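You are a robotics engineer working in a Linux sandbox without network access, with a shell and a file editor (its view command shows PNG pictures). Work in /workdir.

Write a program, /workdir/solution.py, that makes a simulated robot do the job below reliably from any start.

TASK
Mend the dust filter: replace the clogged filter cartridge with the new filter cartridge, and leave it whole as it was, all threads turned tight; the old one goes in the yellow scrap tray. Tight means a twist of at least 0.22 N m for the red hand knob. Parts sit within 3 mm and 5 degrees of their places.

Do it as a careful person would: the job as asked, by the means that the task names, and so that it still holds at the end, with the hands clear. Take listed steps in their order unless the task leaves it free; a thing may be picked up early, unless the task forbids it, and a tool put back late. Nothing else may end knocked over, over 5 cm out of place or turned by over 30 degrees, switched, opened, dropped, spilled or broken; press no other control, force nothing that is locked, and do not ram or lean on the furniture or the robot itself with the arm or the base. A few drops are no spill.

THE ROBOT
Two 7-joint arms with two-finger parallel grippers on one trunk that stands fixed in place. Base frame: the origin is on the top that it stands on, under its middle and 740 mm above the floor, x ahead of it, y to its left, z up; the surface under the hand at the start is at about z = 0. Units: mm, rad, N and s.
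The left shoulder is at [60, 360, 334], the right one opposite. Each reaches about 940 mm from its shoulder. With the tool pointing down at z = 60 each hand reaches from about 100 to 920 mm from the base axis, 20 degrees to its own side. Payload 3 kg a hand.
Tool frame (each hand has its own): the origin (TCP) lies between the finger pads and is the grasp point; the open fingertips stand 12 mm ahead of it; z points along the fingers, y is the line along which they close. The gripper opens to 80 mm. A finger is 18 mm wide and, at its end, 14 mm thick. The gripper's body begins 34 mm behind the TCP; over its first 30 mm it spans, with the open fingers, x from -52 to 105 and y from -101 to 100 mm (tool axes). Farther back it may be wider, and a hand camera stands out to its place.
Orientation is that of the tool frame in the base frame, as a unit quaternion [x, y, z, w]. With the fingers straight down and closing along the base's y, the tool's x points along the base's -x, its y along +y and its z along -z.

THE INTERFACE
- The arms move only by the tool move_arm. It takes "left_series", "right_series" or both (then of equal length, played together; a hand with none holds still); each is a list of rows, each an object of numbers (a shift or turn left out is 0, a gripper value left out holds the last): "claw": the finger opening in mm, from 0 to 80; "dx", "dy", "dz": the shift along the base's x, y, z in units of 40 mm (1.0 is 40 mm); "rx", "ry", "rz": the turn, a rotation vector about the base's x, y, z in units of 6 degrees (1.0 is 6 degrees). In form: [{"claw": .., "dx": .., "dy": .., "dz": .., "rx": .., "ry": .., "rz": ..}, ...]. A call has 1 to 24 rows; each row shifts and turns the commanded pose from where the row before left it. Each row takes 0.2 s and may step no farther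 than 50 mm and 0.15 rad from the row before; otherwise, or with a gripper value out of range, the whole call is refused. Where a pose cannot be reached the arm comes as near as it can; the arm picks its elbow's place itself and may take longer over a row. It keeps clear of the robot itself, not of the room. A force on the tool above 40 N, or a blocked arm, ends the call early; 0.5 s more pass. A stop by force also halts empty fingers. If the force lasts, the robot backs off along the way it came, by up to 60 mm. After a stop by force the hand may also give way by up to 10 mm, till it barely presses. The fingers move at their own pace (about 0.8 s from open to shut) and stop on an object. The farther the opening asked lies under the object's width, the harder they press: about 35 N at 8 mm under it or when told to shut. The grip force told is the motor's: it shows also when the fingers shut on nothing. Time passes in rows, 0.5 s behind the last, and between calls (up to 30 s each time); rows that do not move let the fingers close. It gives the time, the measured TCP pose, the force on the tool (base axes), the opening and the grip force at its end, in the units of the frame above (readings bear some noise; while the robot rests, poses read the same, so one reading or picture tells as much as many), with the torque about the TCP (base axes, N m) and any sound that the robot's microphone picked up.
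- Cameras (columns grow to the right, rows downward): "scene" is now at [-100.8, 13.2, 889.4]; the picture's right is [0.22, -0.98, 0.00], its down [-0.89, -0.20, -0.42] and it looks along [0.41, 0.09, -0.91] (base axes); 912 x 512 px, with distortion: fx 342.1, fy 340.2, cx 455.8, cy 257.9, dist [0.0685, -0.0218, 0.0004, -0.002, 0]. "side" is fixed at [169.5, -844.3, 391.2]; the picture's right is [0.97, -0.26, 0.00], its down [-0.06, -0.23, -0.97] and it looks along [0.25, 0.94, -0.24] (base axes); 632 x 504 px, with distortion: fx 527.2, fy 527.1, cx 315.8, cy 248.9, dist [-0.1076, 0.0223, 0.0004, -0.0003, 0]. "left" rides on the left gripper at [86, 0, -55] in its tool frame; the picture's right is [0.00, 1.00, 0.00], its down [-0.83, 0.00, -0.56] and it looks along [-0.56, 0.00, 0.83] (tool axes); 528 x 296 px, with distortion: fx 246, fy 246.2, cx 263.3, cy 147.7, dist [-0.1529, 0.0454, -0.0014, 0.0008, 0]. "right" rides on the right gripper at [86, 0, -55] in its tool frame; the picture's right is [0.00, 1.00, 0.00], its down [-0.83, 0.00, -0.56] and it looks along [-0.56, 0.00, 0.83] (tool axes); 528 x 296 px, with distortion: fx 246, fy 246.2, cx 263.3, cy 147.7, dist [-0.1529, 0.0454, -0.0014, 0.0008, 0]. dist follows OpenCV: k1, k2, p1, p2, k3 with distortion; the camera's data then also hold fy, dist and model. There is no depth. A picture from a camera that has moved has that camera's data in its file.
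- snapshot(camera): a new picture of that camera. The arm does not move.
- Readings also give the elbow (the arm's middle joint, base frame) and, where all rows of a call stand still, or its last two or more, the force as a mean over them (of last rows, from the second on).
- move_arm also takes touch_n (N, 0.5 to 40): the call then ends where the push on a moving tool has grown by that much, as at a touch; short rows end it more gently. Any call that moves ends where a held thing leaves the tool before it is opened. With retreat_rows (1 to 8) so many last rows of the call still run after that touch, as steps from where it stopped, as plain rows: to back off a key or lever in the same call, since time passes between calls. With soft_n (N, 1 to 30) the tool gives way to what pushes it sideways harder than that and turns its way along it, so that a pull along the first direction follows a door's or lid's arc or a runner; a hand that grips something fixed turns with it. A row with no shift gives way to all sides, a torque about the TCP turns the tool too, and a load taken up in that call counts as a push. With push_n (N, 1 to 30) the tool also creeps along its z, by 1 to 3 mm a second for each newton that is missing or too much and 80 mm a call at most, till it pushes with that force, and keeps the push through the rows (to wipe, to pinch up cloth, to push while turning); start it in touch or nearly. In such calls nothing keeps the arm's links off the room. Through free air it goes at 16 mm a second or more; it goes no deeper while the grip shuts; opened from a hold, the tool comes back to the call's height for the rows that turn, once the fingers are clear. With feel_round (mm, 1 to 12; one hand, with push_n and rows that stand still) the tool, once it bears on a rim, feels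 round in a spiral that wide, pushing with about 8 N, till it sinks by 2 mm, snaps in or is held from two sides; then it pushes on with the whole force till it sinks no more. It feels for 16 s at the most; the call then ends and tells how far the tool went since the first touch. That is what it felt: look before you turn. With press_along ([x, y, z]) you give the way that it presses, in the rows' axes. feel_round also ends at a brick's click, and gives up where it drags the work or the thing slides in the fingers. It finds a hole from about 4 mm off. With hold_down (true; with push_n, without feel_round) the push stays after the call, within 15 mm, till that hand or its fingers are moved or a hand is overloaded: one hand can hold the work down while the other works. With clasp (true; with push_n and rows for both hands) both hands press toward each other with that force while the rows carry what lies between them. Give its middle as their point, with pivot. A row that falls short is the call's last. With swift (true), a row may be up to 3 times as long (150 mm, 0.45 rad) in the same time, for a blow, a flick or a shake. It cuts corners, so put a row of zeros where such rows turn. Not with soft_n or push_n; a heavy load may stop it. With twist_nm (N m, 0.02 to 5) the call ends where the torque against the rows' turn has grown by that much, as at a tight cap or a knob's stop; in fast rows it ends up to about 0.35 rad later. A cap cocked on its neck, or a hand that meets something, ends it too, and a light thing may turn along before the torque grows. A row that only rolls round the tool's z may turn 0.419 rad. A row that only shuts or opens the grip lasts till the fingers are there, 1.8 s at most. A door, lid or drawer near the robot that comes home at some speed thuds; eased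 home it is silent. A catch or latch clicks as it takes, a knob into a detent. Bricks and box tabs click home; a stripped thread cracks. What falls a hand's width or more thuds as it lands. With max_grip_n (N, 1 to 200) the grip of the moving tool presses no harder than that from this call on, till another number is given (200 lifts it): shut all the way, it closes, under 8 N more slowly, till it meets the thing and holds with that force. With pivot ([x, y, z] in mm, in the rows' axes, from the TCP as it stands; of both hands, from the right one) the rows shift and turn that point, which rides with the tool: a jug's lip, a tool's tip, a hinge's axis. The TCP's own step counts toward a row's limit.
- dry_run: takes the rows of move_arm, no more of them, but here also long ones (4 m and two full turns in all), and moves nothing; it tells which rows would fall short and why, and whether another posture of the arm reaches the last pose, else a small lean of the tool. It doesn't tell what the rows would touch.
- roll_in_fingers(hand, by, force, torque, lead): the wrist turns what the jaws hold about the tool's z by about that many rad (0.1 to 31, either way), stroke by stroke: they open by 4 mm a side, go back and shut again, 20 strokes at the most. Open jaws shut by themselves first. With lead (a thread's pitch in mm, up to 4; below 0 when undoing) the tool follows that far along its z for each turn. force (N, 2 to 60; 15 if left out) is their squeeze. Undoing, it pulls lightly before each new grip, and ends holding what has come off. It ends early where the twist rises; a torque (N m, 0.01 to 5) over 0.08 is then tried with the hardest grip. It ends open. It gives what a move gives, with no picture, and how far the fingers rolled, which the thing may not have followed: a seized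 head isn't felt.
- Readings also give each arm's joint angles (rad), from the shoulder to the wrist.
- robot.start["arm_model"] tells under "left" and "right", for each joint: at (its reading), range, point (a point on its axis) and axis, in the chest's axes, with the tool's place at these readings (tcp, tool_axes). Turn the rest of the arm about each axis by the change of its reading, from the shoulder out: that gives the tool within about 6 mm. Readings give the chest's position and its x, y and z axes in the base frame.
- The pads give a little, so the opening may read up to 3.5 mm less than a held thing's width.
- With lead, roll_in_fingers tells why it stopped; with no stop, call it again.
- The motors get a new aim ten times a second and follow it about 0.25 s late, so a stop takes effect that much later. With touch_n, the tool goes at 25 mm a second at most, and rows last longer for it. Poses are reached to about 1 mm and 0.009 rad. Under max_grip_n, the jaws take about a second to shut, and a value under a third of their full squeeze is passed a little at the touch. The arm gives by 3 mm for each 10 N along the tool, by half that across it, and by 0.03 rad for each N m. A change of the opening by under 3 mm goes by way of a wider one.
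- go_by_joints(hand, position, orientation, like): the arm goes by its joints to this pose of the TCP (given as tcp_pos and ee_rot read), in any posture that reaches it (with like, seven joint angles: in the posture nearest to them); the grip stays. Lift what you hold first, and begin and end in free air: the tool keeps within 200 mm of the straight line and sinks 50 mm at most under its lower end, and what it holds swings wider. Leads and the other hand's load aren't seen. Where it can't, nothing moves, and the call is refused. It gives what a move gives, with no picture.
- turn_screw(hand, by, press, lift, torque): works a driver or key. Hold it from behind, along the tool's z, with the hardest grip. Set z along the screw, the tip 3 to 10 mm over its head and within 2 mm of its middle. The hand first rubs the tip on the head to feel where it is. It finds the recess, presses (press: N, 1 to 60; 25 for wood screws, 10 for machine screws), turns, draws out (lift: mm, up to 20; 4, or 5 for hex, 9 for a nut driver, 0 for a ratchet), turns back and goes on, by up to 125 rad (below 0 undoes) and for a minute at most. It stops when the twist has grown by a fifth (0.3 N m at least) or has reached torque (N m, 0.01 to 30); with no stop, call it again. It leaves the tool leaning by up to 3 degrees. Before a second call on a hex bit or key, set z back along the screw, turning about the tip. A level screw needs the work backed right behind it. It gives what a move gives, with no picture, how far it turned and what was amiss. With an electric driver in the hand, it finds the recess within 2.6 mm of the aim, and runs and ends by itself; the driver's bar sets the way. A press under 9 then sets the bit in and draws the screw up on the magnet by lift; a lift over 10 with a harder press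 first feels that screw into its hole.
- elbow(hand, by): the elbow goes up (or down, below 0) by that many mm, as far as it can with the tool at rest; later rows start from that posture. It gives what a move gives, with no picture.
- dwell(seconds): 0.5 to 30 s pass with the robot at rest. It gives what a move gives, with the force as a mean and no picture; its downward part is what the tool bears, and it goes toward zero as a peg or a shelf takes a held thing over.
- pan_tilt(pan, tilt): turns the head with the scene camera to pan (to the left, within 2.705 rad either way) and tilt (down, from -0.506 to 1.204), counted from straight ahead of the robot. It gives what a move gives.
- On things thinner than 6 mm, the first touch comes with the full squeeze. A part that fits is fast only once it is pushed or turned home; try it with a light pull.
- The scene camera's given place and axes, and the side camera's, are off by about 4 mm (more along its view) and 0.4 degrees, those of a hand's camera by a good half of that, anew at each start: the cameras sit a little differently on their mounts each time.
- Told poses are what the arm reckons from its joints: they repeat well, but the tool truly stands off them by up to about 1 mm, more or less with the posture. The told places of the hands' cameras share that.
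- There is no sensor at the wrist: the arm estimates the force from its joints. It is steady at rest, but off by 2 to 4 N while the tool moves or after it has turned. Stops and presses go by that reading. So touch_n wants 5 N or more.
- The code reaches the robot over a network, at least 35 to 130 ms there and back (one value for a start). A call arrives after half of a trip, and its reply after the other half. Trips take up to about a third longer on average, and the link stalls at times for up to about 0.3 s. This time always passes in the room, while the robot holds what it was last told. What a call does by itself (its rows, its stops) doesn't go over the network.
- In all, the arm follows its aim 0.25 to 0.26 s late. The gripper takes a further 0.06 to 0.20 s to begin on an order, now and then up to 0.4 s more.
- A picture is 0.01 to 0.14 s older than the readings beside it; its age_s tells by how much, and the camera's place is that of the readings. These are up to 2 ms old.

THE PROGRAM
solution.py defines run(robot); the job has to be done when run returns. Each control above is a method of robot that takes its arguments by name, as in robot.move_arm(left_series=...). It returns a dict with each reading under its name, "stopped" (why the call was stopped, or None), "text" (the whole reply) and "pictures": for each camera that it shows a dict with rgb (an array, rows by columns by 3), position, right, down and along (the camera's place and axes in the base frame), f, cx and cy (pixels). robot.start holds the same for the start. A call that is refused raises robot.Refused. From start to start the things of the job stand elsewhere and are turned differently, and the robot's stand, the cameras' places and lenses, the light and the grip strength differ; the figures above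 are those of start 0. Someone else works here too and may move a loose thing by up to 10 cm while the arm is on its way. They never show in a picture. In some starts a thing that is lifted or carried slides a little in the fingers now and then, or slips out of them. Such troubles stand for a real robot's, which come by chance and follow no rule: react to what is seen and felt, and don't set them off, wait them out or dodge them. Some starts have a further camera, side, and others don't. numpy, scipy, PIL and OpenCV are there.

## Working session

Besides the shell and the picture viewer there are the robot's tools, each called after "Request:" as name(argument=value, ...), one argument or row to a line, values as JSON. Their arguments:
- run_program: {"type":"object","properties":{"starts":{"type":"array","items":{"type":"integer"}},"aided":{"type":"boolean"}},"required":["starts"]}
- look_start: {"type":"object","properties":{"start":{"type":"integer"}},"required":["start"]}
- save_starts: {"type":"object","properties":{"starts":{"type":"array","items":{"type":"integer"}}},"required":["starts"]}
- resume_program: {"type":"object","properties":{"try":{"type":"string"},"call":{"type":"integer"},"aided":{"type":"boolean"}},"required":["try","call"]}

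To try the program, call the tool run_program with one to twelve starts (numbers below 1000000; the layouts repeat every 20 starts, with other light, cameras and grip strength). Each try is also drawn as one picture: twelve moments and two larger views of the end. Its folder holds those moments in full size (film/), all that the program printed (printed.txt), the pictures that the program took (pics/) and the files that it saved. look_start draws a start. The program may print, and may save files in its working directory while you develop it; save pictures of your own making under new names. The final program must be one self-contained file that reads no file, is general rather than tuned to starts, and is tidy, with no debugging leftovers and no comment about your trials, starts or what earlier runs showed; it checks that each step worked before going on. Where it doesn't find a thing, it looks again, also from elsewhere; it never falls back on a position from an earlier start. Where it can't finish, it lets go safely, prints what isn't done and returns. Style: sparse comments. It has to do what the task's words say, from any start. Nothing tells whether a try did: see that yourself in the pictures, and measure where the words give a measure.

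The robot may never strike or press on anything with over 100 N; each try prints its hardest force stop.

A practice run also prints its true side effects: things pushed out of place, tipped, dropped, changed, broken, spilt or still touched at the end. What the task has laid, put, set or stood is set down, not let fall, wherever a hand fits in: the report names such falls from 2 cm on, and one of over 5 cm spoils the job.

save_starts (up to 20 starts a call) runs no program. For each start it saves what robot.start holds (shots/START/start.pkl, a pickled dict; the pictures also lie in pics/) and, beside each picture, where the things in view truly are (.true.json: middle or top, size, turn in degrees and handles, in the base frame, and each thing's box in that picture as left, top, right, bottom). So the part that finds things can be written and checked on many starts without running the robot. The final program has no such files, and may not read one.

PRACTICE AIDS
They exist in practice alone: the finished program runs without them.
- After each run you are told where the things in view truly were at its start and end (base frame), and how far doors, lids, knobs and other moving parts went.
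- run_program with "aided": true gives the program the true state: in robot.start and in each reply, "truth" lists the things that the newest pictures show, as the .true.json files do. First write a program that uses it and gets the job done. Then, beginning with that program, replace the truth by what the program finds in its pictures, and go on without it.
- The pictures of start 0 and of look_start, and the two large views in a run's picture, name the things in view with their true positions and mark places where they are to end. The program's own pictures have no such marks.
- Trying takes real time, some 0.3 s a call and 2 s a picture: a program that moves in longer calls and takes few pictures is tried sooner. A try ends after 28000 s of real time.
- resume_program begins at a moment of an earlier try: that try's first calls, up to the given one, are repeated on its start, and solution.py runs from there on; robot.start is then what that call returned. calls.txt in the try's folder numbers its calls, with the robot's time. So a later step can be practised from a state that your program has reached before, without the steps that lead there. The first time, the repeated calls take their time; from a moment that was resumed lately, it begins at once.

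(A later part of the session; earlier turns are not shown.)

```bash
cd /workdir; cat src/f_job.py
```

```text
class Job:
    OUTLOOKS = ((330, 200, 34), (330, 380, 34), (400, 280, 10), (260, 170, 45), (470, 390, 10))  # x, y, lean

    def __init__(self, robot):
        self.robot = robot
        self.hands = (Hand(robot, 'right'), Hand(robot, 'left'))
        self.bench = Bench(self.hands)
        self.knob, self.bowl, self.old, self.new = self.bench.parts
        self.turner, self.stroke_yaw, self.knob_error = None, 0.0, 0.0
        self.in_doubt, self.first_views = [], []

    def steps(self):
        return [('find the filter', self.find_filter),
                ('find the tray and the new cartridge', self.find_the_rest),
                ('gauge the seated knob', self.gauge_knob),
                ('take the knob off', self.take_knob_off),
                ('take the bowl off', self.take_bowl_off),
                ('put the clogged cartridge in the tray', self.scrap_old),
                ('clear the way', lambda: self.tidy(self.knob, self.bowl)),
                ('fit the new cartridge', lambda: self.fit(self.new)),
                ('put the bowl back', self.put_bowl_back),
                ('screw the knob on and tighten it', self.put_knob_on),
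                ('clear the hands', lambda: self.take_turn(None))]

    # Trying again

    def persist(self, step, tries=16):
        for attempt in range(tries):
            try:
                if attempt:
                    self.back_off()
                    while self.in_doubt:
                        self.search(self.in_doubt[-1])
                        self.in_doubt.pop()
                step()
                self.in_doubt = []
                return
            except (Retry, self.robot.Refused) as trouble:
                print(f'Trying again: {trouble}.')
                note('RETRY', trouble, self.hands[0].time, self.hands[1].time)  # DBG
        raise Failure('it went wrong too often')

    def back_off(self):
        """Stand what is still held on the table, let go and raise the hands."""
        for hand in self.hands:
            hand.aim_here()
            if hand.load:
                hand.play([{}] * 3)
            if hand.load and not hand.lost_load():
                self.put_down(hand, self.parking(hand, hand.pose[4], hand.pose[3]), on_anything=True)
            if hand.pose[2] < TRAVEL_HEIGHT - 5 or hand.gap < 75:
                hand.grip(min(hand.gap + 22, 80), max_grip_n=200)
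                hand.go(at_height(hand.aim, max(hand.aim[2], TRAVEL_HEIGHT)), step=20)

    def give_up(self):
        for _ in range(3):
            try:
                self.back_off()
                self.take_turn(None)
                return
            except (Retry, Failure, self.robot.Refused):
                for hand in self.hands:
                    hand.aim_here()
                    if hand.load and not hand.lost_load():
                        hand.move(at_height(hand.aim, 15), touch_n=7)
                        hand.grip(80)

    # Moving about

    def travel(self, hand, goal):
        """Bring the empty hand to the goal, by way of the travel height unless it is close by."""
        bench, change = self.bench, np.abs(goal - hand.pose)
        level = max(goal[2], hand.aim[2])
        line = np.linspace(at_height(hand.aim, level), at_height(goal, level), 8)
        close = change[:2].max() < 45 and change[3] < 100 and change[4] < 2
        if bench.unit is None or close and bench.rate(hand, line, bench.obstacles(hand), least_room=8).min() > 0:
            if level > hand.aim[2]:
                hand.go(line[0])
        else:
            if hand.pose[2] < TRAVEL_HEIGHT - 5:
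                hand.go(at_height(hand.aim, TRAVEL_HEIGHT))
            ways = islice(bench.swings(hand, at_height(goal, max(goal[2], TRAVEL_HEIGHT))), 4)
            if not any(all(hand.swing(*stop) for stop in way) for way in ways):
                hand.barred.append(goal)
                raise Retry(f'there is no clear way for the {hand.name} hand')
        hand.go(at_height(goal, hand.aim[2]), goal, step=35, claw=80)

    def take_turn(self, hand):
        for other in self.hands:
            if other is not hand and np.abs(other.pose - other.rest).max() > 15:
                self.travel(other, other.rest)

    # Looking

    def look_round(self, x, y, lean):
        views = []
        for hand in sorted(self.hands, key=lambda hand: hand.pose[1] * hand.arm.side):
            self.travel(hand, np.array([x, y * hand.arm.side, 400, 0, lean]))
            DBG['tag'] = 'survey'  # DBG
            views.append(hand.look())
            if self.bench.leaflet_width == LEAFLET_WIDTH:
                views[-1].hide(self.bench.leaflet_edges())
        return views

    def sight(self, thing, views, allowed):
        """The likeliest of the thing's allowed places, on the table or on the rod."""
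        unit = self.bench.unit
        twin = {self.old: self.new, self.new: self.old}.get(thing)

        def on_table(points):
            fine = allowed(points) & (apart(points, unit) > 45)
            fine &= np.all((points - unit)[..., :2] > (FRONT_EDGE, RIGHT_EDGE), -1)
            fine &= self.bench.before_leaflet(points) > 0.6 * thing.radius
            if twin and twin.place is not None:
                fine &= apart(points, twin.place.centre) > 45
            return fine

        groups = [seeds_by_colour(thing, views, stance, on_table) for stance in thing.stances]
        if isinstance(thing, Part) and allowed(unit) and not (twin and twin.mounted):
            groups.append([thing.upright(unit + (thing.seat + lift) * UP, spin)
                           for lift in (0, 8, 16) for spin in thing.spins])
        return best_of(best_fit(thing, seeds, views) for seeds in groups)

    def search(self, thing):
        """Look over the table for the thing, and have a close look at whatever is like it."""
        wrong = []
        for outlook in self.OUTLOOKS:
            views = self.look_round(*outlook)
            for _ in range(3):
                place, fit = self.sight(thing, views, lambda p: np.all([apart(p, w) > 30 for w in wrong], 0))
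                note('  sighted', thing.name, describe(thing, place, fit))  # DBG
                if fit < 0.12:
                    break
                thing.place = place
                if fit > 0.3 if thing is self.bench.tray else self.inspect(thing):
                    return
                wrong.append(place.centre)
        raise Failure(f'the {thing.name} is not to be seen')

    def inspect(self, part):
        """Look at the part from three sides to learn how it lies. False if it isn't there."""
        rough = part.place
        choices = [(hand, *self.bench.lookouts(hand, rough.centre, part.height / 2 + away, (0, 25, 50)))
                   for away in (80, 150) for hand in self.hands]
        hand, poses, _ = max(choices, key=lambda choice: min(choice[2], 90) + 0.1 * len(choice[1]))
        if not len(poses):
            return False
        self.take_turn(hand)
        views = []
        for pose in poses:
            try:
                self.travel(hand, pose)
            except Retry:
                if len(views) < 2:
                    raise
                break
            DBG['tag'] = 'inspect ' + part.name  # DBG
            views.append(hand.look())
        place, fit = best_of([best_fit(part, seeds_near(part, rough), views),
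                              self.sight(part, views, lambda points: apart(points, rough.centre) < 80)])
        note('  stance', part.name, describe(part, place, fit))  # DBG
        askew, better = best_of(refine(part, place, views, SHIFT + HEIGHT + TILT + SPIN, reach) for reach in (5, 12))
        note('  askew', part.name, describe(part, askew, better))  # DBG
        sunk = max(-3 - part.outline(askew)[:, 2].min(), 0)
        if better > fit + 0.06 + 0.03 * sunk and not (place.axes[2, 2] > 0.99 and alike(askew, place)):
            place, fit = askew, better
        if part in (self.old, self.new) and place.axes[2, 2] < 0:
            place = Place(place.centre, place.axes * (1, -1, -1))
        part.place = place
        part.mounted = apart(place.centre, self.bench.unit) < 35 and place.centre[2] > 60
        return fit > 0.28

    def locate(self, part, view):
        """Bring the part's place up to date from a close view."""
        place, fit = best_fit(part, seeds_near(part, part.place), [view])
        note('  locate', part.name, describe(part, place, fit))  # DBG
        rival, better = place, fit
        if fit < 0.7 and not part.mounted:
            rival, better = self.sight(part, [view], lambda points: apart(points, place.centre) < 120)
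        if fit < 0.25 or better > fit + 0.1 and not alike(rival, place):
            raise Retry(f'the {part.name} is not as it was left')
        part.place = pinpoint(part, place, view)
        note('  pinpoint', part.name, describe(part, part.place, fit))  # DBG

    def find_filter(self):
        """Find the filter by its knob, and true up both hands' cameras on that."""
        knob, bench = self.knob, self.bench
        for outlook in self.OUTLOOKS:
            views = self.look_round(*outlook)
            stance = (knob.seat + knob.height / 2, 0, 0)
            place, fit = best_fit(knob, seeds_by_colour(knob, views, stance, lambda points: True), views)
            note('  knob', describe(knob, place, fit))  # DBG
            if fit > 0.2:
                break
        else:
            raise Failure('the filter is not to be seen')
        self.set_unit(place.centre)
        self.find_leaflet(views)
        self.choose_turner()
        hands, sightings = sorted(self.hands, key=lambda hand: hand is self.turner), []
        for hand in hands:
            self.take_turn(hand)
            hand.camera_error = np.zeros(6)
            sightings.append([])
            for i, pose in enumerate(bench.lookouts(hand, knob.along(knob.height), 35, (0, 25))[0]):
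                self.travel(hand, raised(pose, 0 if i else 35))
                DBG['tag'] = 'calib'  # DBG
                view = hand.look()
                seen, fit = best_fit(knob, seeds_near(knob, place), [view])
                note('  calib', describe(knob, seen, fit))  # DBG
                if fit > 0.45:
                    sightings[-1].append((view, view.pixels(pinpoint(knob, seen, view).centre + knob.height / 2 * UP)))
        if len(sightings[-1]) < 3:
            raise Retry('the knob is not where it seemed to be')
        top, errors = calibrate(place.centre + knob.height / 2 * UP, sightings)
        for hand, error in zip(hands, errors):
            hand.camera_error = error
        self.set_unit(top)
        note('  unit', describe(self.bowl, self.bowl.place, 1), np.round(errors, 1).tolist(), self.turner.name, self.stroke_yaw)  # DBG
        self.first_views = views

    def set_unit(self, point):
        self.bench.unit = point * (1, 1, 0)
        for part in (self.knob, self.bowl, self.old):
            part.place, part.mounted = part.upright(self.bench.unit + part.seat * UP), True

    def find_leaflet(self, views):
        """Find the leaflet's foot; if it doesn't show, keep out of all that lies behind the hoses."""
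        leaflet, unit = self.bench.leaflet, self.bench.unit
        seeds = [leaflet.upright(unit + (x, y, 0), spin)
                 for x in range(140, 240, 12) for y in range(-160, 161, 20) for spin in (-5, 0, 5)]
        place, fit = best_fit(leaflet, seeds, views)
        leaflet.place = leaflet.upright(unit + (140, 0, 0))
        if fit > 0.14:
            leaflet.place, self.bench.leaflet_width = place, LEAFLET_WIDTH
        note('  leaflet', np.round(place.centre - unit), round(leaflet.spin), round(fit, 2))  # DBG

    def find_the_rest(self):
        for thing in (self.bench.tray, self.new):
            thing.place, fit = self.sight(thing, self.first_views, lambda points: True)
            note('  first', thing.name, describe(thing, thing.place, fit))  # DBG
            if fit < 0.25 or thing.fallen:
                self.search(thing)

    # Choosing grasps

    def turn_cost(self, part, turn):
        """How bad it is to turn the part on its way: the bowl should go back just as it was."""
        return np.abs(turn) / 1500 + 0.7 * (part is self.bowl and not part.fallen) * (np.abs(turn) > 1)

    def plan(self, part, foot, hands, end_yaw=None):
        """The best hand, grasp and end pose to stand the upright part with its foot there, or None."""
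        bench, best = self.bench, (0, None)
        yaws = (part.spin, 36) if part is self.knob else (0, 10)
        for hand in hands:
            starts = hand.arm.poses_round(part.along(part.grip), [part.lean], *yaws)
            ends = hand.arm.poses_round(foot + part.grip * UP, [part.lean], 0)
            if end_yaw is not None:
                ends[:, 3] = end_yaw
            first = bench.rate(hand, starts, bench.obstacles(hand, part, part.mounted), part.opening)
            second = bench.rate(hand, ends, bench.obstacles(hand, part, apart(foot, bench.unit) < 12), part.opening)
            both = np.minimum.outer(first, second)
            score = 2 * both + np.add.outer(first, second) - 2 * self.turn_cost(part, starts[:, 3:4] - ends[:, 3])
            score = np.where(both > 0, np.maximum(score, 0.01), -1)
            i, j = np.unravel_index(score.argmax(), score.shape)
            if score[i, j] > best[0]:
                best = score[i, j], (hand, starts[i], ends[j])
        note('  plan', part.name, round(best[0], 2), best[1] and (best[1][0].name, np.round(best[1][1]).tolist(), np.round(best[1][2]).tolist()))  # DBG
        return best[1]

    def loose_grasp(self, part):
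        """The grasp that takes the part however it lies, and rights it best; or None."""
        grasps = []
        leans = [part.lean] if part.mounted and part in (self.old, self.new) else LEANS
        for hold, hand in product(part.holds, self.hands):
            axis = hold.way * part.place.axes[:, 2]
            slant, point = slant_of(axis), part.along(hold.level)
            sideways = 9 < slant < 165
            point[2] = max(point[2], 17) + 4 * (sideways and part is not self.knob)
            line, period = (bearing(axis), 180) if sideways else (part.spin, 36 if part is self.knob else 18)
            poses = hand.arm.poses_round(point, leans, line, 18)
            poses[:, :3] += hold.side * heading(poses[:, 3] + 90)
            toward = heading(poses[:, 3]) @ axis > 0 if sideways else poses[:, 4] > 10
            upright = poses[:, 4] + (slant > 9) * np.where(toward, -slant, slant)
            ends = np.clip(upright + hold.rest, hold.leans[0], hold.leans[1] + 17 * (slant > 135))
            tilt, askew = np.abs(upright + hold.rest - ends), np.abs(wrap(poses[:, 3] - line, period))
            fits = (np.abs(upright) <= hold.widest) & (tilt < 16) & (askew < (1 if part is self.bowl else 20))
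            if part is self.knob:
                fits[:], ends = True, np.where(askew < 20, ends, np.clip(poses[:, 4], *hold.leans))
                tilt = np.abs(upright - ends)
< truncated lines 291-429 >
...           raise Retry(f'something is under the {part.name}')
        self.release(hand, floor)

    def set_aside(self, part):
        """Stand the part on a free spot of the table."""
        fallen, self.in_doubt = part.fallen, [part]
        if self.loose_grasp(part) is None:
            for hand in self.hands:
                hand.barred.clear()
            if not part.mounted and (fallen or part is self.knob):
                self.drag(part)
            raise Retry(f'no hand could take the {part.name} where it was')
        hand, pose, hold, lean, _ = self.approach(part, lambda: self.loose_grasp(part))
        note('  loose', part.name, round(_, 2), hand.name, np.round(pose).tolist(), hold.level, round(lean))  # DBG
        self.grasp(part, hand, pose, bool(hold.side))
        self.put_down(hand, self.parking(hand, lean, pose[3], bool(hold.side)))
        if fallen and (not self.inspect(part) or part.fallen):
            raise Retry(f'the {part.name} does not stand upright yet')

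    def tidy(self, *parts):
        """Stand up dropped parts, as far as they are in the way or easy to get at."""
        for part in parts:
            if self.near_unit(part) or part.fallen and self.loose_grasp(part):
                self.set_aside(part)

    def near_unit(self, part):
        return apart(part.place.centre, self.bench.unit) < 105

    def promise(self, part, shift):
        """How good it is to shift the part so: by how soon, going on that way, it could be taken."""
        centre, axes = part.place
        moved = part.spheres() + np.multiply.outer(np.arange(0, 5.5, 0.5), np.r_[shift, 0])[:, None]
        room = self.bench.clearance(moved, self.bench.obstacles(self.turner, part), table=False)
        free = np.logical_and.accumulate(room > min(room[0], 0) - 3)
        for count in (1, 2, 3, 5):
            if free[2 * count] and self.prospect(part, Place(centre + count * shift, axes)):
                return 3 - 0.4 * count + min(room[2 * count], 60) / 200
        return min(room[2], 100) / 200 if free[2] else -np.inf

    def plan_drag(self, part):
        """The hand, its pose on top of the part, its stroke and the part's shift; or None."""
        centre, axes = part.place
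        top = np.r_[centre[:2], part.outline(part.place)[:, 2].max() + 9]
        line = bearing(axes[:, 2])
        rolls = heading(line + 90) * (part is not self.knob and abs(axes[2, 2]) < 0.5)
        best = (-np.inf, None)
        for stroke in DRAG * heading(line + np.arange(0, 360, 30)):
            lag = rolls * (rolls @ stroke) / 2
            worth = self.promise(part, stroke - lag)
            for hand in self.hands if worth + 0.3 > best[0] else ():
                poses = drawn_back(hand.arm.poses_round(top - lag / 2, DRAG_LEANS, step=18), 3)
                obstacles = self.bench.obstacles(hand, part)
                stops = (standing_off(poses), 80), (poses, 0), (poses + np.r_[stroke, 0, 0], 0)
                score = np.min([self.bench.rate(hand, stop, obstacles, gap, least_room=0, wrist_turn=3)
                                for stop, gap in stops], 0) / (1 + np.abs(poses[:, 4]) / 40)
                if score.max() > 0 and worth + min(score.max(), 0.3) > best[0]:
                    best = worth + min(score.max(), 0.3), (hand, poses[score.argmax()], stroke, stroke - lag)
        note('  drag', part.name, round(best[0], 2), best[1] and (best[1][0].name, np.round(best[1][1]), np.round(best[1][2])))  # DBG
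        return best[1]

    def drag(self, part):
        """Press on the part with shut fingers, and slide or roll it toward where it can be taken."""
        plan = self.plan_drag(part)
        if plan is None:
            raise Failure(f'no hand gets at the {part.name}')
        hand, pose, stroke, shift = plan
        self.take_turn(hand)
        self.travel(hand, standing_off(pose))
        hand.grip(0, max_grip_n=200)
        hand.go(raised(pose, 22), step=20)
        if not hand.feel(at_height(pose, max(pose[2] - 12, hand.lowest(pose[4]))), 7, 22):
            hand.move(hand.aim + np.r_[stroke, 0, 0], step=6, push_n=7, press_along=[0, 0, -1])
            hand.aim_here()
            part.place = Place(part.place.centre + shift, part.place.axes)
        hand.go(raised(hand.aim, 22), standing_off(hand.aim), step=20)

    def fetch(self, part, foot, hands, end_yaw=None):
        """Take the part up so that it can be stood with its foot there; returns the hand and the end pose."""
        def plan():
            return self.plan(part, foot, hands, end_yaw)

        if part.fallen or not (part.mounted or plan()):
            self.set_aside(part)
        if not plan():
            loose = [p for p in self.bench.parts if not (p is part or p.mounted or self.bench.in_tray(p.place.centre))]
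            self.set_aside(min(loose, key=lambda p: apart(p.place.centre, self.bench.unit), default=part))
        hand, pose, end = self.approach(part, plan)
        self.grasp(part, hand, pose)
        return hand, end

    def see_load(self, hand):
        """Where in the tool's axes the camera finds the load's centre, or None."""
        part = hand.load
        DBG['tag'] = 'held ' + part.name  # DBG
        place, fit = refine(part.mark if part is self.bowl else part, hand.from_tool(hand.held_at),
                            [hand.look()], SHIFT + HEIGHT, 2.0)
        note('  load', part.name, describe(part, place, fit), np.round(hand.to_tool(place).centre - hand.held_at.centre, 1))  # DBG
        return hand.to_tool(place).centre if fit > 0.25 else None

    def has_slid(self, hand, first):
        now = self.see_load(hand)
        if first is None or now is None:
            return True
        ray = unit_vector(first + (hand.load.grip - hand.load.height / 2) * UP @ hand.axes - Hand.CAMERA)
        return abs((now - first) @ ray) > 5 or np.linalg.norm(np.cross(now - first, ray)) > 2

    def thread_on(self, part, rest, end_yaw=None):
        """Fetch the part and lower it over the rod till its foot rests at that height; returns the hand."""
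        hands = self.hands if part is self.new else [self.turner]
        hand, end = self.fetch(part, self.bench.unit + rest * UP, hands, end_yaw)
        first = self.see_load(hand)
        self.carry(hand, end)
        if self.has_slid(hand, first):
            raise Retry(f'the {part.name} slid in the fingers')
        hand.settle(at_height(end, hand.aim[2]))
        aim = at_height(hand.aim, end[2] - (5 if part is self.knob else 15))
        aim = spoil(self, part, aim)  # DBG
        hand.feel(aim, 10, end[2] + 2 - aim[2])
        note('  seat', part.name, round(hand.pose[2] - end[2], 1))  # DBG
        if hand.pose[2] > end[2] + 3 and not self.has_slid(hand, first):
            hand.play([{}] * 2, push_n=10, feel_round=5, press_along=[0, 0, -1])
            hand.aim_here()
            hand.feel(at_height(hand.aim, end[2] - 5), 10, 7)
            note('  felt round', part.name, np.round(hand.pose - end, 1))  # DBG
        if hand.pose[2] > end[2] + 3:
            raise Retry(f'the {part.name} did not go home')
        return hand

    def take_bowl_off(self):
        if self.bowl.mounted:
            self.set_aside(self.bowl)

    def scrap_old(self):
        old, bench = self.old, self.bench
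        if bench.in_tray(old.place.centre, -20) and self.loose_grasp(old) is None:
            return
        hand, end = self.fetch(old, bench.tray.along(TRAY_FLOOR), self.hands)
        self.in_doubt.append(bench.tray)
        self.put_down(hand, end, TRAY_FLOOR)
        DBG['tag'] = 'released ' + old.name  # DBG
        view = hand.look()
        self.locate(old, view)
        bench.tray.place, fit = refine(bench.tray, bench.tray.place, [view], SHIFT + SPIN)
        note('  tray', describe(bench.tray, bench.tray.place, fit))  # DBG
        if fit < 0.3 or not bench.in_tray(old.place.centre, -25):
            raise Retry('the clogged cartridge is not in the tray')

    def fit(self, part):
        hand = self.thread_on(part, part.seat)
        self.release(hand, part.seat)
        part.place, part.mounted = part.upright(self.bench.unit + part.seat * UP), True
        DBG['tag'] = 'released ' + part.name  # DBG
        seen, fit = refine(part.mark or part, part.place, [hand.look()], SHIFT, 2.0)
        note('  seated', part.name, describe(part, seen, fit))  # DBG
        if fit < 0.25 or apart(seen.centre, part.place.centre) > 4.5:
            raise Retry(f'the {part.name} does not sit as it should')
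        part.fitted = True

    def put_bowl_back(self):
        self.take_knob_off()
        self.tidy(self.knob)
        self.fit(self.bowl)

    # The knob

    def choose_turner(self):
        """The hand, and its yaw, with the widest room for a half turn over the knob."""
        best = 0
        for hand in self.hands:
            poses = hand.arm.poses_round(self.knob.along(self.knob.grip), [0])
            good = poses[self.bench.rate(hand, poses, self.bench.obstacles(hand, None, True)) > 0.3, 3]
            if len(good) and np.ptp(good) > max(best + 30, 215):
                best, self.turner, self.stroke_yaw = np.ptp(good), hand, (good.min() + good.max()) / 2 - 90
        if self.turner is None:
            raise Failure('no hand can turn the knob')

    def see_knob(self):
        """Measure the knob on the rod; returns how far it is above its seat."""
        knob = self.knob
        seeds = [knob.upright(self.bench.unit + (knob.seat + lift) * UP, spin)
                 for lift in range(0, 13, 3) for spin in knob.spins]
        DBG['tag'] = 'stroke knob'  # DBG
        place, fit = best_fit(knob, seeds, [self.turner.look()], HEIGHT + SPIN)
        note('  knob', describe(knob, place, fit))  # DBG
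        if fit < 0.2:
            raise Retry('the knob is not on the rod')
        knob.place = Place(place.centre - self.knob_error * UP, place.axes)
        return knob.along(0)[2] - knob.seat

    def knob_grip(self, yaw, askew=0):
        """The pose near this yaw that takes the knob on the rod by two lobes, or that much askew."""
        return np.r_[self.knob.along(self.knob.grip), yaw + wrap(self.knob.spin + askew - yaw, 36), 0]

    def reach_knob(self, yaw):
        """Bring the open fingers down round the knob on the rod."""
        self.in_doubt = [self.knob]
        self.take_turn(self.turner)
        self.travel(self.turner, np.r_[self.bench.unit + 207 * UP, yaw, 0])
        self.see_knob()
        self.reach(self.knob, self.turner, self.knob_grip(yaw))

    def gauge_knob(self):
        """Learn how far off the seated knob's height seems, from where it will be tightened."""
        self.reach_knob(self.stroke_yaw + 180)
        self.knob_error += self.see_knob()
        note('  gauge', round(self.knob_error, 1))  # DBG

    def take_knob_off(self):
        knob, hand = self.knob, self.turner
        if not knob.mounted:
            return
        if knob.fallen:
            return self.set_aside(knob)
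        self.reach_knob(self.stroke_yaw)
        self.close_on(knob, hand)
        for _ in range(24):
            top, before = hand.aim + (0, 0, PITCH / 2, 180, 0), hand.pose[2]
            if not hand.move(top, raised(top, 4)) or hand.gap < 10:
                raise Retry('the knob was lost while undoing it')
            if hand.pose[2] > before + 3:
                knob.place = knob.upright(hand.pose[:3] - knob.grip * UP, hand.pose[3])
                hand.take(knob)
                return self.put_down(hand, self.parking(hand, 0, hand.pose[3] - 90))
            back = top - (0, 0, 0, 180, 0)
            if not hand.play(hand.rows(top) + [{'claw': float(knob.opening)}] + hand.rows(back) + [{'claw': 0.0}]):
                raise Retry('the fingers caught on the knob')
        raise Failure('the knob does not come off')

    def put_knob_on(self):
        knob, hand, yaw = self.knob, self.turner, self.stroke_yaw + 180
        if not (knob.mounted or self.loose_grasp(knob)) and (self.near_unit(knob) or not self.plan_drag(knob)):
            self.take_bowl_off()
            self.set_aside(knob)
        if not self.bowl.fitted:
            self.put_bowl_back()
        if knob.mounted and not knob.fallen:
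            self.reach_knob(yaw)
        else:
            self.thread_on(knob, THREAD_TOP, yaw)
            knob.place, knob.mounted = knob.upright(self.bench.unit + THREAD_TOP * UP), True
            hand.grip(knob.opening)
        heights = [self.see_knob()]
        for stroke in range(30):
            spin = self.turn_knob_down(yaw)
            heights.append(self.see_knob())
            seated, stuck = heights[-1] < SEATED, abs(wrap(knob.spin - spin, 72)) > 12
            note('  stroke', stroke + 1, round(heights[-1], 1), 'lag', round(wrap(knob.spin - spin, 72)))  # DBG
            if seated and stuck and self.tighten(yaw):
                return
            if not seated and stroke >= 5 and heights[-7] - heights[-1] < PITCH:
                break
        self.bowl.fitted = False
        raise Retry('the knob did not run down its thread')

    def turn_knob_down(self, yaw):
        """Half a turn in a grip that slips at the seat; returns the spin that the knob has if it followed."""
        knob, hand = self.knob, self.turner
        pose = self.knob_grip(yaw)
        hand.go(pose)
        hand.grip(0, max_grip_n=12)
        before = hand.pose[3]
        hand.move(pose - (0, 0, 1.4, 180, 0), touch_n=18)
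        spin = knob.spin + hand.pose[3] - before
        hand.grip(knob.opening)
        hand.go(raised(pose, -PITCH / 2))
        return spin

    def tighten(self, yaw):
        """Turn the seated knob on in the firmest grip. True if it then bore well over the twist asked for."""
        knob, hand = self.knob, self.turner
        pose = self.knob_grip(yaw - 10, 18)
        hand.go(pose + (0, 0, 0, 8, 0), pose)
        idle = hand.twist
        hand.grip(0, max_grip_n=200)
        for _ in range(12):
            if not hand.move(hand.aim - (0, 0, 0, 2, 0), still=2) or hand.twist - idle > 2.2 * TIGHT:
                break
        held = hand.twist
        hand.grip(knob.opening)
        twist = held - max(hand.twist, idle)
        note('  tighten', held, idle, hand.twist)  # DBG
        hand.go(self.knob_grip(yaw))
        if self.see_knob() > SEATED or twist < 1.6 * TIGHT:
            return False
        print(f'The knob is tight: it bore {twist:.2f} N m.')
        return True


def run(robot):
    job = Job(robot)
    steps = job.steps()
    for index, (name, step) in enumerate(steps):
        note('STEP', name, max(hand.time for hand in job.hands))  # DBG
        try:
            job.persist(step)
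        except Failure as trouble:
            job.give_up()
            print(f'Stopped: {trouble}. Not done: ' + '; '.join(name for name, _ in steps[index:]) + '.')
            return
        except Exception:  # DBG
            print(traceback.format_exc()); return  # DBG
    print('The filter is mended.')
    print(max(hand.time for hand in job.hands))  # DBG
```

```bash
cd /workdir; sed -n 285,435p src/f_job.py
```

```text
            ends = np.clip(upright + hold.rest, hold.leans[0], hold.leans[1] + 17 * (slant > 135))
            tilt, askew = np.abs(upright + hold.rest - ends), np.abs(wrap(poses[:, 3] - line, period))
            fits = (np.abs(upright) <= hold.widest) & (tilt < 16) & (askew < (1 if part is self.bowl else 20))
            if part is self.knob:
                fits[:], ends = True, np.where(askew < 20, ends, np.clip(poses[:, 4], *hold.leans))
                tilt = np.abs(upright - ends)
            if not fits.any():
                continue
            score = np.full(len(poses), -1.0)
            obstacles = self.bench.obstacles(hand, part, part.mounted)
            score[fits] = np.min([self.bench.rate(hand, drawn_back(poses[fits], back), obstacles, part.opening, -2)
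                                  for back in {0, RUN_IN * bool(hold.side)}], 0)
            worth = np.minimum(score, 0.9) + score / 100 - np.maximum(tilt - 8, 0) / 25 - askew / 60
            worth += 0.1 * (hand is self.turner) - np.abs(ends - part.lean) / 200 - hold.rest / 90
            i = np.where(score > 0, worth, -np.inf).argmax()
            if score[i] > 0:
                grasps.append(Grasp(hand, poses[i], hold, ends[i], worth[i]))
        return max(grasps, key=lambda grasp: grasp.worth, default=None)

    def prospect(self, part, place):
        """The grasp that the part would offer at that place, or None."""
        kept, part.place = part.place, place
        grasp = self.loose_grasp(part)
        part.place = kept
        return grasp

    def room_needed(self):
        """Spheres round the hands as they will stand to change the cartridge."""
        needed, bench = [], self.bench
        place, self.bowl.place = self.bowl.place, None
        for part, foot in ((self.old, bench.tray.along(TRAY_FLOOR)), (self.new, bench.unit + self.new.seat * UP)):
            plan = self.plan(part, foot, self.hands)
            if plan:
                needed += list(plan[0].arm.spheres(plan[0].arm.solve(np.array(plan[1:]))[0], 80))
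        self.bowl.place = place
        return needed

    def parking(self, hand, lean, yaw, by_rim=False):
        """A pose near that yaw that sets the load on a free spot, from which it can be fitted later."""
        part = hand.load

        def usable(pose):
            if by_rim:
                then = self.prospect(part, carried(hand.held_at, pose))
                if then is None or then.hold.side:
                    return False
            return self.bench.route(hand, hand.aim, pose) is not None

        keep_clear = self.room_needed() if part is self.bowl and not self.new.mounted else []
        taker = self.turner if part in (self.knob, self.bowl) else hand
        obstacles = self.bench.obstacles(hand, part)
        height = max(-(part.outline(hand.held_at) @ tool_axes([0, 0, 0, 0, lean])[2]).min(), hand.lowest(lean) + 1)
        best = (0, None)
        for rank, spot in enumerate(self.bench.free_spots(part, taker, hand.pose, keep_clear)):
            poses = hand.arm.poses_round(spot + height * UP, [lean], yaw, 30 if by_rim else 10)
            score = self.bench.rate(hand, poses, obstacles, part.opening)
            free = self.bench.clearance(hand.load_spheres(poses), obstacles, table=False) > 8
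            score = np.where(free & (score > 0), score + 1 - self.turn_cost(part, poses[:, 3] - yaw), -1)
            better = [i for i in np.argsort(-score)[:8] if score[i] > best[0]]
            best = next(((score[i], poses[i]) for i in better if usable(poses[i])), best)
            good_enough = (1.2 if by_rim else 1.8) - 0.015 * rank
            if best[0] > max(good_enough, 0):
                break
        if best[1] is None:
            raise Retry(f'there is no room to set the {part.name} down')
        note('  parking', part.name, round(best[0], 2), np.round(best[1]).tolist())  # DBG
        return best[1]

    # Picking and placing

    def approach(self, part, choose):
        """Stand a hand over the part and look; returns the choice (hand, grasp, ...) for where it then is."""
        self.in_doubt = [part]
        for _ in range(4):
            choice = choose()
            if choice is None:
                raise Retry(f'no hand gets at the {part.name}')
            hand, pose, *rest = choice
            self.take_turn(hand)
            lookout = drawn_back(raised(pose, 30 if part is self.knob else 50), 25)
            self.travel(hand, lookout)
            before = part.place
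            DBG['tag'] = 'approach ' + part.name  # DBG
            self.locate(part, hand.look())
            turn = bearing((part.place.axes @ before.axes.T)[:, 0])
            if apart(part.place.centre, before.centre) < 12 and not (part.fallen and abs(turn) > 15):
                pose[:3] += part.place.centre - before.centre
                if part.fallen or part is self.knob:
                    pose[3] += wrap(turn, 36)
                return hand, pose, *rest
        raise Retry(f'the {part.name} keeps moving')

    def reach(self, part, hand, pose, by_rim=False):
        stops = [drawn_back(pose, RUN_IN), pose] if by_rim else [pose]
        hand.go(at_height(stops[0], hand.aim[2]), claw=part.opening)
        if all(hand.feel(stop, 10) for stop in stops):
            hand.settle(pose)
        elif not part.fallen or np.linalg.norm((hand.pose - pose)[:3]) > 9:
            hand.barred.append(pose)
            raise Retry(f'the fingers met something on the way to the {part.name}')

    def close_on(self, part, hand, by_rim=False):
        hand.grip(0, max_grip_n=200)
        part.fitted = False
        if abs(hand.gap - (0 if by_rim else part.width)) > (22 if part.fallen else 5):
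            if part.fallen:
                hand.barred.append(hand.pose)
            raise Retry(f'the fingers missed the {part.name}')

    def grasp(self, part, hand, pose, by_rim=False):
        self.reach(part, hand, pose, by_rim)
        self.close_on(part, hand, by_rim)
        hand.take(part)

    def carry(self, hand, end):
        """Lift the load and bring it over the end pose."""
        way = self.bench.route(hand, hand.aim, end)
        if way is None:
            hand.barred.append(end)
            raise Retry(f'there is no clear way for the {hand.load.name}')
        hand.go(way[0], step=18)
        hand.load.mounted = False
        inject(self, hand, way)  # DBG
        hand.go(*way[1:], step=30)

    def release(self, hand, floor):
        part = hand.load
        part.place = seen = hand.from_tool(hand.held_at)
        lying = slant_of(np.abs(seen.axes[:, 2])) > 35 or part is self.knob and seen.axes[2, 2] < 0
        if not lying:
            part.place = part.upright(np.r_[seen.centre[:2], floor], bearing(seen.axes[:, 0]))
        hand.grip(part.opening)
        way = [drawn_back(hand.aim, RUN_IN)] if lying else []
        hand.go(*way, raised(way[0] if lying else hand.aim, 45), step=20)

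    def put_down(self, hand, end, floor=0.0, on_anything=False):
        part = hand.load
        self.carry(hand, end)
        if hand.aim[2] > end[2] + 46:
            hand.go(raised(end, 45), step=20)
        hand.feel(at_height(end, max(end[2] - 20, hand.lowest(end[4]))), 8, 23)
        note('  down', part.name, round(hand.pose[2] - end[2], 1))  # DBG
        if hand.pose[2] > end[2] + 22 and not on_anything:
            hand.barred.append(end)
            raise Retry(f'something is under the {part.name}')
        self.release(hand, floor)

    def set_aside(self, part):
        """Stand the part on a free spot of the table."""
        fallen, self.in_doubt = part.fallen, [part]
        if self.loose_grasp(part) is None:
```

```bash
cd /workdir; cat src/c_cam.py src/d_vision.py src/dbg.py; cat dev/build.py dev/inj2.py dev/x_dry.py dev/tp.py dev/lg.sh; ls runs dev
```

```text
class View:
    """A picture with its lens and pose, and how much each pixel has of each colour."""

    FINGER = [(x, y, z) for x in (-11, 11) for y, z in ((0, 13), (16, 13), (0, -14), (6, -40), (42, -40))]

    def __init__(self, picture, hand=None):
        self.told = (np.array(picture['position'], float),
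                     np.array([picture['right'], picture['down'], picture['along']], float))
        self.focal = np.array([picture['f'], picture.get('fy', picture['f'])], float)
        self.centre = np.array([picture['cx'], picture['cy']], float)
        self.dist = np.array(picture.get('dist', [0] * 5), float)
        self.correct(hand.camera_error if hand else np.zeros(6))
        self.shades = self.split_colours(np.asarray(picture['rgb'], np.float32))
        self.open = np.ones(self.shades['red'].shape, np.float32)
        for side in (-1, 1) if hand else ():
            finger = (self.FINGER + np.array([0, hand.gap / 2, 0])) * (1, side, 1)
            self.hide(hand.pose[:3] + finger @ hand.axes.T)

    def hide(self, points):
        """Leave the convex body with these points out of account."""
        fill(self.open, self.pixels(points), 0)

    @staticmethod
    def split_colours(rgb):
        bright = rgb.max(2)
        grey = (np.ptp(rgb, axis=2) < 0.25 * bright) & (bright >= np.median(bright))
        white = np.float32(rgb[grey].mean(0) if grey.any() else bright.mean())
        hue, saturation, value = cv2.split(cv2.cvtColor(rgb / white, cv2.COLOR_RGB2HSV))

        def near(wanted, width):
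            return ramp(np.abs(wrap(hue - wanted)), width + 4, width - 4)
        caps = near(22, 11) * ramp(value, 0.12, 0.25)
        soft = cv2.GaussianBlur(rgb / white, None, 1.0) + 0.01
        tint = 1 - 2 * soft[..., 2] / (soft[..., 0] + soft[..., 1])
        cream = ramp(tint, 0.01, 0.06) * ramp(cv2.dilate(tint, np.ones((5, 5))), 0.35, 0.2)
        red = near(-4, 16) * ramp(saturation, 0.15, 0.4)
        return {'red': red, 'not red': 1 - red, 'cream': cream,
                'orange': caps * ramp(saturation, 0.3, 0.65),
                'brown': caps * ramp(saturation, 0.15, 0.4),
                'yellow': near(46, 12) * ramp(saturation, 0.3, 0.6),
                'dark': ramp(np.log(value + 0.01), -0.2, -1.6) * ramp(saturation, 0.5, 0.25)}

    def correct(self, error):
        """Take the camera to sit shifted (mm) and turned (degrees) in its own axes."""
        origin, frame = self.told
        self.origin = origin + error[:3] @ frame
        self.frame = Rotation.from_rotvec(error[3:], degrees=True).as_matrix() @ frame

    def pixels(self, points):
        q = (points - self.origin) @ self.frame.T
        depth = np.maximum(q[..., 2], 1.0)
        x, y = np.clip(q[..., 0] / depth, -2, 2), np.clip(q[..., 1] / depth, -2, 2)
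        k1, k2, p1, p2, k3 = self.dist
        r = np.minimum(x * x + y * y, 3.0)
        gain = 1 + r * (k1 + r * (k2 + r * k3))
        bent = [x * gain + 2 * p1 * x * y + p2 * (r + 2 * x * x), y * gain + p1 * (r + 2 * y * y) + 2 * p2 * x * y]
        return np.stack(bent, -1) * self.focal + self.centre

    def sample(self, image, points):
        """The image's values at a grid of points."""
        return cv2.remap(image, self.pixels(points).astype(np.float32), None, cv2.INTER_LINEAR)

    def match(self, thing, place):
        """How well the thing's colours fill their outlines and end there, and how much of that is in view."""
        centre, axes = place
        pixels = self.pixels(thing.outline(place))
        blur = int(np.clip(14 * self.focal[0] / np.linalg.norm(centre - self.origin), 7, 21)) | 1
        low, high = np.int32(pixels.min(0)) - blur, np.int32(pixels.max(0)) + blur
        start, end = np.maximum(low, 0), np.minimum(high, self.open.shape[::-1])
        if (end <= start).any() or (high - low).max() > 450:
            return 0.0, 0.0
        window, patch = (np.s_[a[1]:b[1], a[0]:b[0]] for a, b in ((start, end), (start - low, end - low)))
        depths = np.abs(thing.levels - (self.origin - centre) @ axes[:, 2])
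        order = np.lexsort([-depths, [colour != 'cream' for colour in thing.colours]])  # the bowl is clear
        results = []
        for colour in filter(None, dict.fromkeys(thing.colours)):
            drawn = np.zeros(3 * (high - low)[::-1], np.float32)
            for i in order:
                fill(drawn, 3 * (pixels[thing.cuts[i]:thing.cuts[i + 1]] - low) + 1, thing.colours[i] == colour)
            drawn = cv2.resize(drawn, tuple(high - low), interpolation=cv2.INTER_AREA)
            edge = drawn - cv2.blur(drawn, (blur, blur))
            inner, outer = (np.maximum(sign * edge[patch], 0) * self.open[window] for sign in (1, -1))
            inside, around = ((band * self.shades[colour][window]).sum() / (band.sum() + 1) for band in (inner, outer))
            results.append((inside - around, 2 * min(inner.sum(), outer.sum()) / (np.abs(edge).sum() + 1)))
        return np.average(results, 0, [2, 1][:len(results)])


def fill(image, pixels, value):
    cv2.fillConvexPoly(image, cv2.convexHull(np.int32(np.round(pixels * 16))), float(value), cv2.LINE_8, 4)


SHIFT, SPIN, HEIGHT, TILT = (0, 1), (5,), (2,), (3, 4)


def likeness(thing, place, views):
    """How well the views, by how much they show of it, bear out the thing at this place (0 to 1)."""
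    contrast, share = np.array([view.match(thing, place) for view in views]).T
    return contrast @ share / max(share.sum(), 0.5)


def refine(thing, place, views, free, reach=5.0):
    """The place nearby that fits best, moving only in the `free` ways, and its likeness."""
    steps = np.eye(6)[list(free)] * reach * (1, 1, 1, 3, 3, 3)

    def moved(x):
        change = x @ steps
        return Place(place.centre + change[:3], Rotation.from_rotvec(change[3:], degrees=True).as_matrix() @ place.axes)

    x = np.zeros(len(free))
    for size in (1.0, 0.25):
        simplex = x + size * np.vstack([np.zeros(len(x)), np.eye(len(x))])
        best = minimize(lambda x: -likeness(thing, moved(x), views), x, method='Nelder-Mead',
                        options=dict(initial_simplex=simplex, xatol=0.02, fatol=1e-3, maxfev=40 * len(x)))
        x = best.x
    return moved(x), -best.fun


def alike(a, b):
    """Whether two places differ by no more than a camera's error."""
    return np.linalg.norm(a.centre - b.centre) < 7 and a.axes[:, 2] @ b.axes[:, 2] > 0.99


def best_of(fits):
    return max(fits, key=lambda fit: fit[1], default=(None, 0.0))


def best_fit(thing, seeds, views, free=SHIFT + SPIN):
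    seeds = sorted(seeds, key=lambda place: -likeness(thing, place, views))
    return best_of(refine(thing, seed, views, free) for seed in seeds[:3])


def spread(points, distance):
    around = np.vstack([np.zeros(3), distance * heading(np.arange(0, 360, 60))])
    return (np.reshape(points, (-1, 1, 3)) + around).reshape(-1, 3)


def seeds_near(thing, place):
    return [Place(centre, turned(spin) @ place.axes) for centre in spread(place.centre, 8) for spin in thing.spins]


def seeds_by_colour(thing, views, stance, allowed):
    """Places in this stance round the allowed spots where the views show most of the thing's colour."""
    (z, slant, roll), lift = stance, thing.levels[0]
    x, y = np.meshgrid(np.arange(-220, 780, 5.0), np.arange(-740, 741, 5.0))
    grid = np.dstack([x, y, np.full_like(x, z + lift * math.cos(math.radians(slant)))])
    colour = sum(view.sample(view.shades[thing.colours[0]] * view.open, grid) for view in views)
    colour /= np.maximum(sum(view.sample(view.open, grid) for view in views), 1)
    fine, coarse = (cv2.GaussianBlur(colour, None, size * thing.radius / 5) for size in (0.6, 1.4))
    blob = fine - coarse
    found = (blob == cv2.dilate(blob, np.ones((7, 7)))) & (blob > 0.02) & allowed(grid)
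    spots = spread(grid[found][np.argsort(-blob[found])[:3]], 0.35 * thing.radius)
    turns = [turned(spin, slant, roll) for spin in (range(0, 360, 30) if slant % 180 else thing.spins)]
    return [Place(spot - lift * axes[:, 2], axes) for spot in spots for axes in turns]


def pinpoint(part, place, view):
    """The place of an upright part, made exact by its sharpest feature."""
    if part.mark is None or slant_of(place.axes[:, 2]) > 9:
        return place
    exact, fit = refine(part.mark, place, [view], SHIFT, 1.0)
    return exact if fit > 0.25 and apart(exact.centre, place.centre) < 4 else place


def calibrate(top, sightings):
    """The knob's top and each hand's camera error, from the pixels where the hands saw that top."""
    def misses(x):
        found = [x[:3] / (10, 10, 0.6)]
        for error, seen in zip(x[3:].reshape(-1, 6), sightings):
            found.append(error / (2, 2, 2, 0.25, 0.25, 0.25))
            for view, pixel in seen:
                view.correct(error)
                found.append((view.pixels(top + x[:3]) - pixel) / 0.5)
        return np.concatenate(found)

    x = least_squares(misses, np.zeros(3 + 6 * len(sightings)), loss='soft_l1', f_scale=3).x
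    return top + x[:3], x[3:].reshape(-1, 6)


DBG = {'n': 0, 'truth': {}, 'last': {}, 'log': open('log.txt', 'w', buffering=1)}  # DBG
NAMES = {'knob': 'red hand knob', 'bowl': 'filter bowl', 'clogged cartridge': 'clogged filter cartridge', 'new cartridge': 'new filter cartridge', 'tray': 'yellow scrap tray'}
def note(*what):  # DBG
    print(*what, file=DBG['log'])
def describe(thing, place, fit):
    if place is None: return 'none'
    s = '%s slant %d spin %d fit %.2f' % (np.round(place.centre, 1).tolist(), slant_of(place.axes[:, 2]), bearing(place.axes[:, 0]), fit)
    t = DBG['last'].get(NAMES[thing.name]) or DBG['truth'].get(NAMES[thing.name])
    if t:
        c = np.array(t['centre'], float); c[2] = np.mean(t['foot_top_z'])
        if thing.name == 'knob' and t['tilt'] < 8: c += heading(t['yaw'] + 180.)
        s += ' ERR %s tilt %d dspin %d' % (np.round(place.centre - c, 1).tolist(), t['tilt'], wrap(bearing(place.axes[:, 0]) - t['yaw'], 72))
    return s
def log(hand, reply, options):  # DBG
    extra = [l for l in reply['text'].split('\n') if not l.startswith(('left_', 'right_', 'left j', 'right j', 'chest', 'head', 'time', 'stopped', 'stops so far'))]  # DBG
    note('   ', hand.name[0], reply['time'], np.round(hand.pose, 1).tolist(), 'e', np.round(hand.pose - hand.aim, 1).tolist(), 'F', hand.force.tolist(), 'T', hand.twist, 'g', hand.gap, 'q', np.round(hand.joints, 1).tolist(), options or '', (reply['stopped'] or '')[:90], extra or '')  # DBG
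def snapshot(robot, name, hand=None):  # DBG
    reply = robot.snapshot(camera=name)  # DBG
    picture = reply['pictures'][name]  # DBG
    DBG['n'] += 1  # DBG
    truth = reply.get('truth') or []  # DBG
    DBG['last'] = {t['name']: t for t in truth}  # DBG
    DBG['truth'].update(DBG['last'])  # DBG
    state = None if hand is None else (hand.pose, hand.axes, hand.gap, hand.camera_error)  # DBG
    pickle.dump(dict(picture, state=state, truth=truth, tag=DBG.get('tag'), cam=name), open('s%03d.pkl' % DBG['n'], 'wb'))  # DBG
    note('    pic', DBG['n'], name, DBG.get('tag'))  # DBG
    return picture  # DBG
def inject(job, hand, way): pass
def spoil(job, part, aim): return aim
import sys,glob,re
mode=sys.argv[1] if len(sys.argv)>1 else 'dev'
out=sys.argv[2] if len(sys.argv)>2 else '/workdir/solution.py'
fs=sorted(f for f in glob.glob('/workdir/src/[a-z]_*.py'))
if mode!='final': fs.append('/workdir/src/dbg.py')
if mode=='stub': fs.append('/workdir/src/stub.py')
fs+=sys.argv[3:]
L=[]
for f in fs:
    for l in open(f):
        s=l.rstrip('\n')
        if mode=='final':
            if s.endswith('# DBG'): continue
            if s.endswith('# DBGAS'): s=re.sub(r' as \w+:  # DBGAS',':',s)
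            s=s.replace('  # FINAL','')
        elif s.endswith('# FINAL'): continue
        L.append(s)
open(out,'w').write('\n'.join(L).rstrip()+'\n')
DBG['dropped'] = {}
def inject(job, hand, way):
    part = hand.load
    at_unit = min(apart(p, job.bench.unit) for p in (way[0], way[-1])) < 12
    key = (part.name, apart(way[0], job.bench.unit) < 12)
    if not at_unit or key in DBG['dropped']: return
    DBG['dropped'][key] = 1
    rng = np.random.default_rng(int(abs(job.robot.start['right_tcp_pos'][0] * 10 + job.robot.start['left_tcp_pos'][1] * 1000 + job.hands[0].camera_error[0] * 1e5)) + len(DBG['dropped']))
    if rng.uniform() > CHANCE: return
    rows = [row for goal in way[1:] for row in hand.rows(goal)]
    k = int(rng.integers(0, len(rows)))
    rows[k]['claw'] = 80.0
    hand.play(rows[:k + 4])
    note('INJECT drop', part.name, np.round(way[min(k + 1, len(way) - 1)]), np.round(job.bench.unit))
    hand.play([{'claw': 0.0}])
    hand.gap = 0.0
    raise Retry(f'the {part.name} slipped out of the fingers (injected)')
CHANCE = 0.5
def run(robot):
    job = Job(robot)
    job.look_round(330, 380, 34)
    out = []
    for hand in job.hands:
        for spot in [(3, 121), (60, 70), (80, 160), (60, 230), (0, 200), (130, 330), (100, 480), (-80, 150), (0, -150), (80, 0)]:
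            if hand.name == 'right' and spot[1] > 400: continue
            poses = hand.arm.poses_round(np.array([*spot, 18.]), (0, 25, 50), step=30)
            q, m = hand.arm.solve(poses)
            for pose, mm in zip(poses, m):
                if mm < 0.03: continue
                keep = hand.aim, hand.aim_axes
                rows = hand.rows(at_height(pose, 250)) + hand.rows(pose)
                hand.aim, hand.aim_axes = keep
                def merged(rs):
                    return {k: sum(r[k] for r in rs) for k in ('dx', 'dy', 'dz')}, rs
                big = []
                for i in range(0, len(rows), 3):
                    rs = rows[i:i + 3]
                    R = Rotation.identity()
                    for r in rs: R = Rotation.from_rotvec(6 * np.array([r['rx'], r['ry'], r['rz']]), degrees=True) * R
                    w = R.as_rotvec(degrees=True) / 6
                    big.append(dict(merged(rs)[0], rx=float(w[0]), ry=float(w[1]), rz=float(w[2])))
                try:
                    text = robot.dry_run(**{hand.name + '_series': big})['text']
                except robot.Refused as e:
                    text = 'REFUSED ' + str(e)
                out.append((hand.name, pose, mm, len(big), text))
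    pickle.dump(out, open('dry.pkl', 'wb'))
    print(len(out))
"""offline planning helpers"""
import sys, glob, pickle, json, types, time
import numpy as np
src=''.join(open(f).read() for f in sorted(glob.glob('/workdir/src/[a-f]_*.py')))
exec(compile(src,'src','exec'))
VERB=[False]
def note(*a):
    if VERB[0]: print(*a)
def describe(*a): return ''
DBG={}
def make(s):
    st=pickle.load(open(f'/workdir/shots/{s}/start.pkl','rb'))
    tr={}
    for f in glob.glob(f'/workdir/shots/{s}/pics/*.true.json'): tr.update({t['name']:t for t in json.load(open(f))['things']})
    job=Job(types.SimpleNamespace(start=st))
    b=job.bench
    job.set_unit(np.array(tr['filter bowl']['centre'],float))
    t=tr.get('leaflet')
    b.leaflet.place=b.leaflet.upright(np.array(t['centre'])*(1,1,0)-96.5*heading(t['yaw']+90.),t['yaw']+90.) if t else b.leaflet.upright(b.unit+(170,0,0))
    t=tr.get('tray') or tr['yellow scrap tray']
    b.tray.place=b.tray.upright(np.array(t.get('top',t.get('centre')),float)*(1,1,0),t['yaw'])
    job.new.place=job.new.upright(np.array(tr['new filter cartridge']['centre'],float)*(1,1,0))
    job.choose_turner()
    return job
#!/bin/bash
# brief log: lg.sh rundir
grep -v "^    [rl] [0-9]\|^    pic" $1/log.txt | cut -c1-${2:-170}
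dev:
base.py
build.py
cam.py
e1.py
e10.py
e11.py
e12.py
e2.py
e3.py
e4.py
e5.py
e6.py
e7.py
e8.py
e9.py
ed.py
final_0145.py
hm.py
inj2.py
inj3.py
inj_drop.py
kin.py
lg.sh
ov.py
p1.py
p10.py
p11.py
p2.py
p3.py
p4.py
p5.py
p6.py
p7.py
p8.py
p9.py
sheet.py
slips.py
src_0040
src_0130
src_0330
src_0355
src_0435
src_stub_backup
t1.py
t2.py
tight.py
tp.py
tplan.py
v1.py
v10.py
v11.py
v12.py
v2.py
v3.py
v4.py
v5.py
v6.py
v7.py
v8.py
v9.py
vt.py
which.py
x_dry.py
x_hand.py

runs:
002_start0
003_start0
004_start0
005_start0
006_start0
007_start0
008_start0
009_start0
010_start0
011_start0
012_start0
013_start0
014_start0
015_start0
016_start0
017_start0
018_start1
018_start6
019_start1
019_start10
019_start12
019_start3
020_start20
020_start22
020_start24
020_start25
020_start27
020_start28
020_start29
020_start30
020_start31
020_start33
020_start34
020_start38
021_start1
021_start30
021_start31
022_start40
022_start41
022_start42
022_start43
022_start44
022_start45
022_start46
022_start47
022_start48
022_start49
022_start52
022_start53
023_start0
023_start10
023_start14
023_start2
023_start4
023_start5
023_start6
023_start8
024_start0
024_start2
024_start4
024_start5
024_start6
024_start8
025_start0
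026_start1
026_start10
026_start11
026_start12
026_start13
026_start14
026_start15
026_start3
026_start7
026_start9
027_start60
027_start61
028_start60
028_start62
029_start63
029_start64
029_start65
029_start66
029_start67
029_start68
029_start69
029_start70
029_start71
029_start72
029_start73
029_start74
030_start0
030_start1
030_start2
031_start1
031_start11
031_start12
031_start15
031_start17
031_start4
032_start75
032_start76
032_start77
032_start78
032_start79
032_start80
032_start81
032_start82
032_start83
032_start84
032_start85
032_start86
033_start15
034_start87
034_start88
034_start89
034_start90
034_start91
034_start92
034_start93
034_start94
034_start95
034_start96
034_start97
034_start98
035_start10
035_start13
035_start14
035_start16
035_start18
035_start2
035_start3
035_start6
035_start7
035_start9
```

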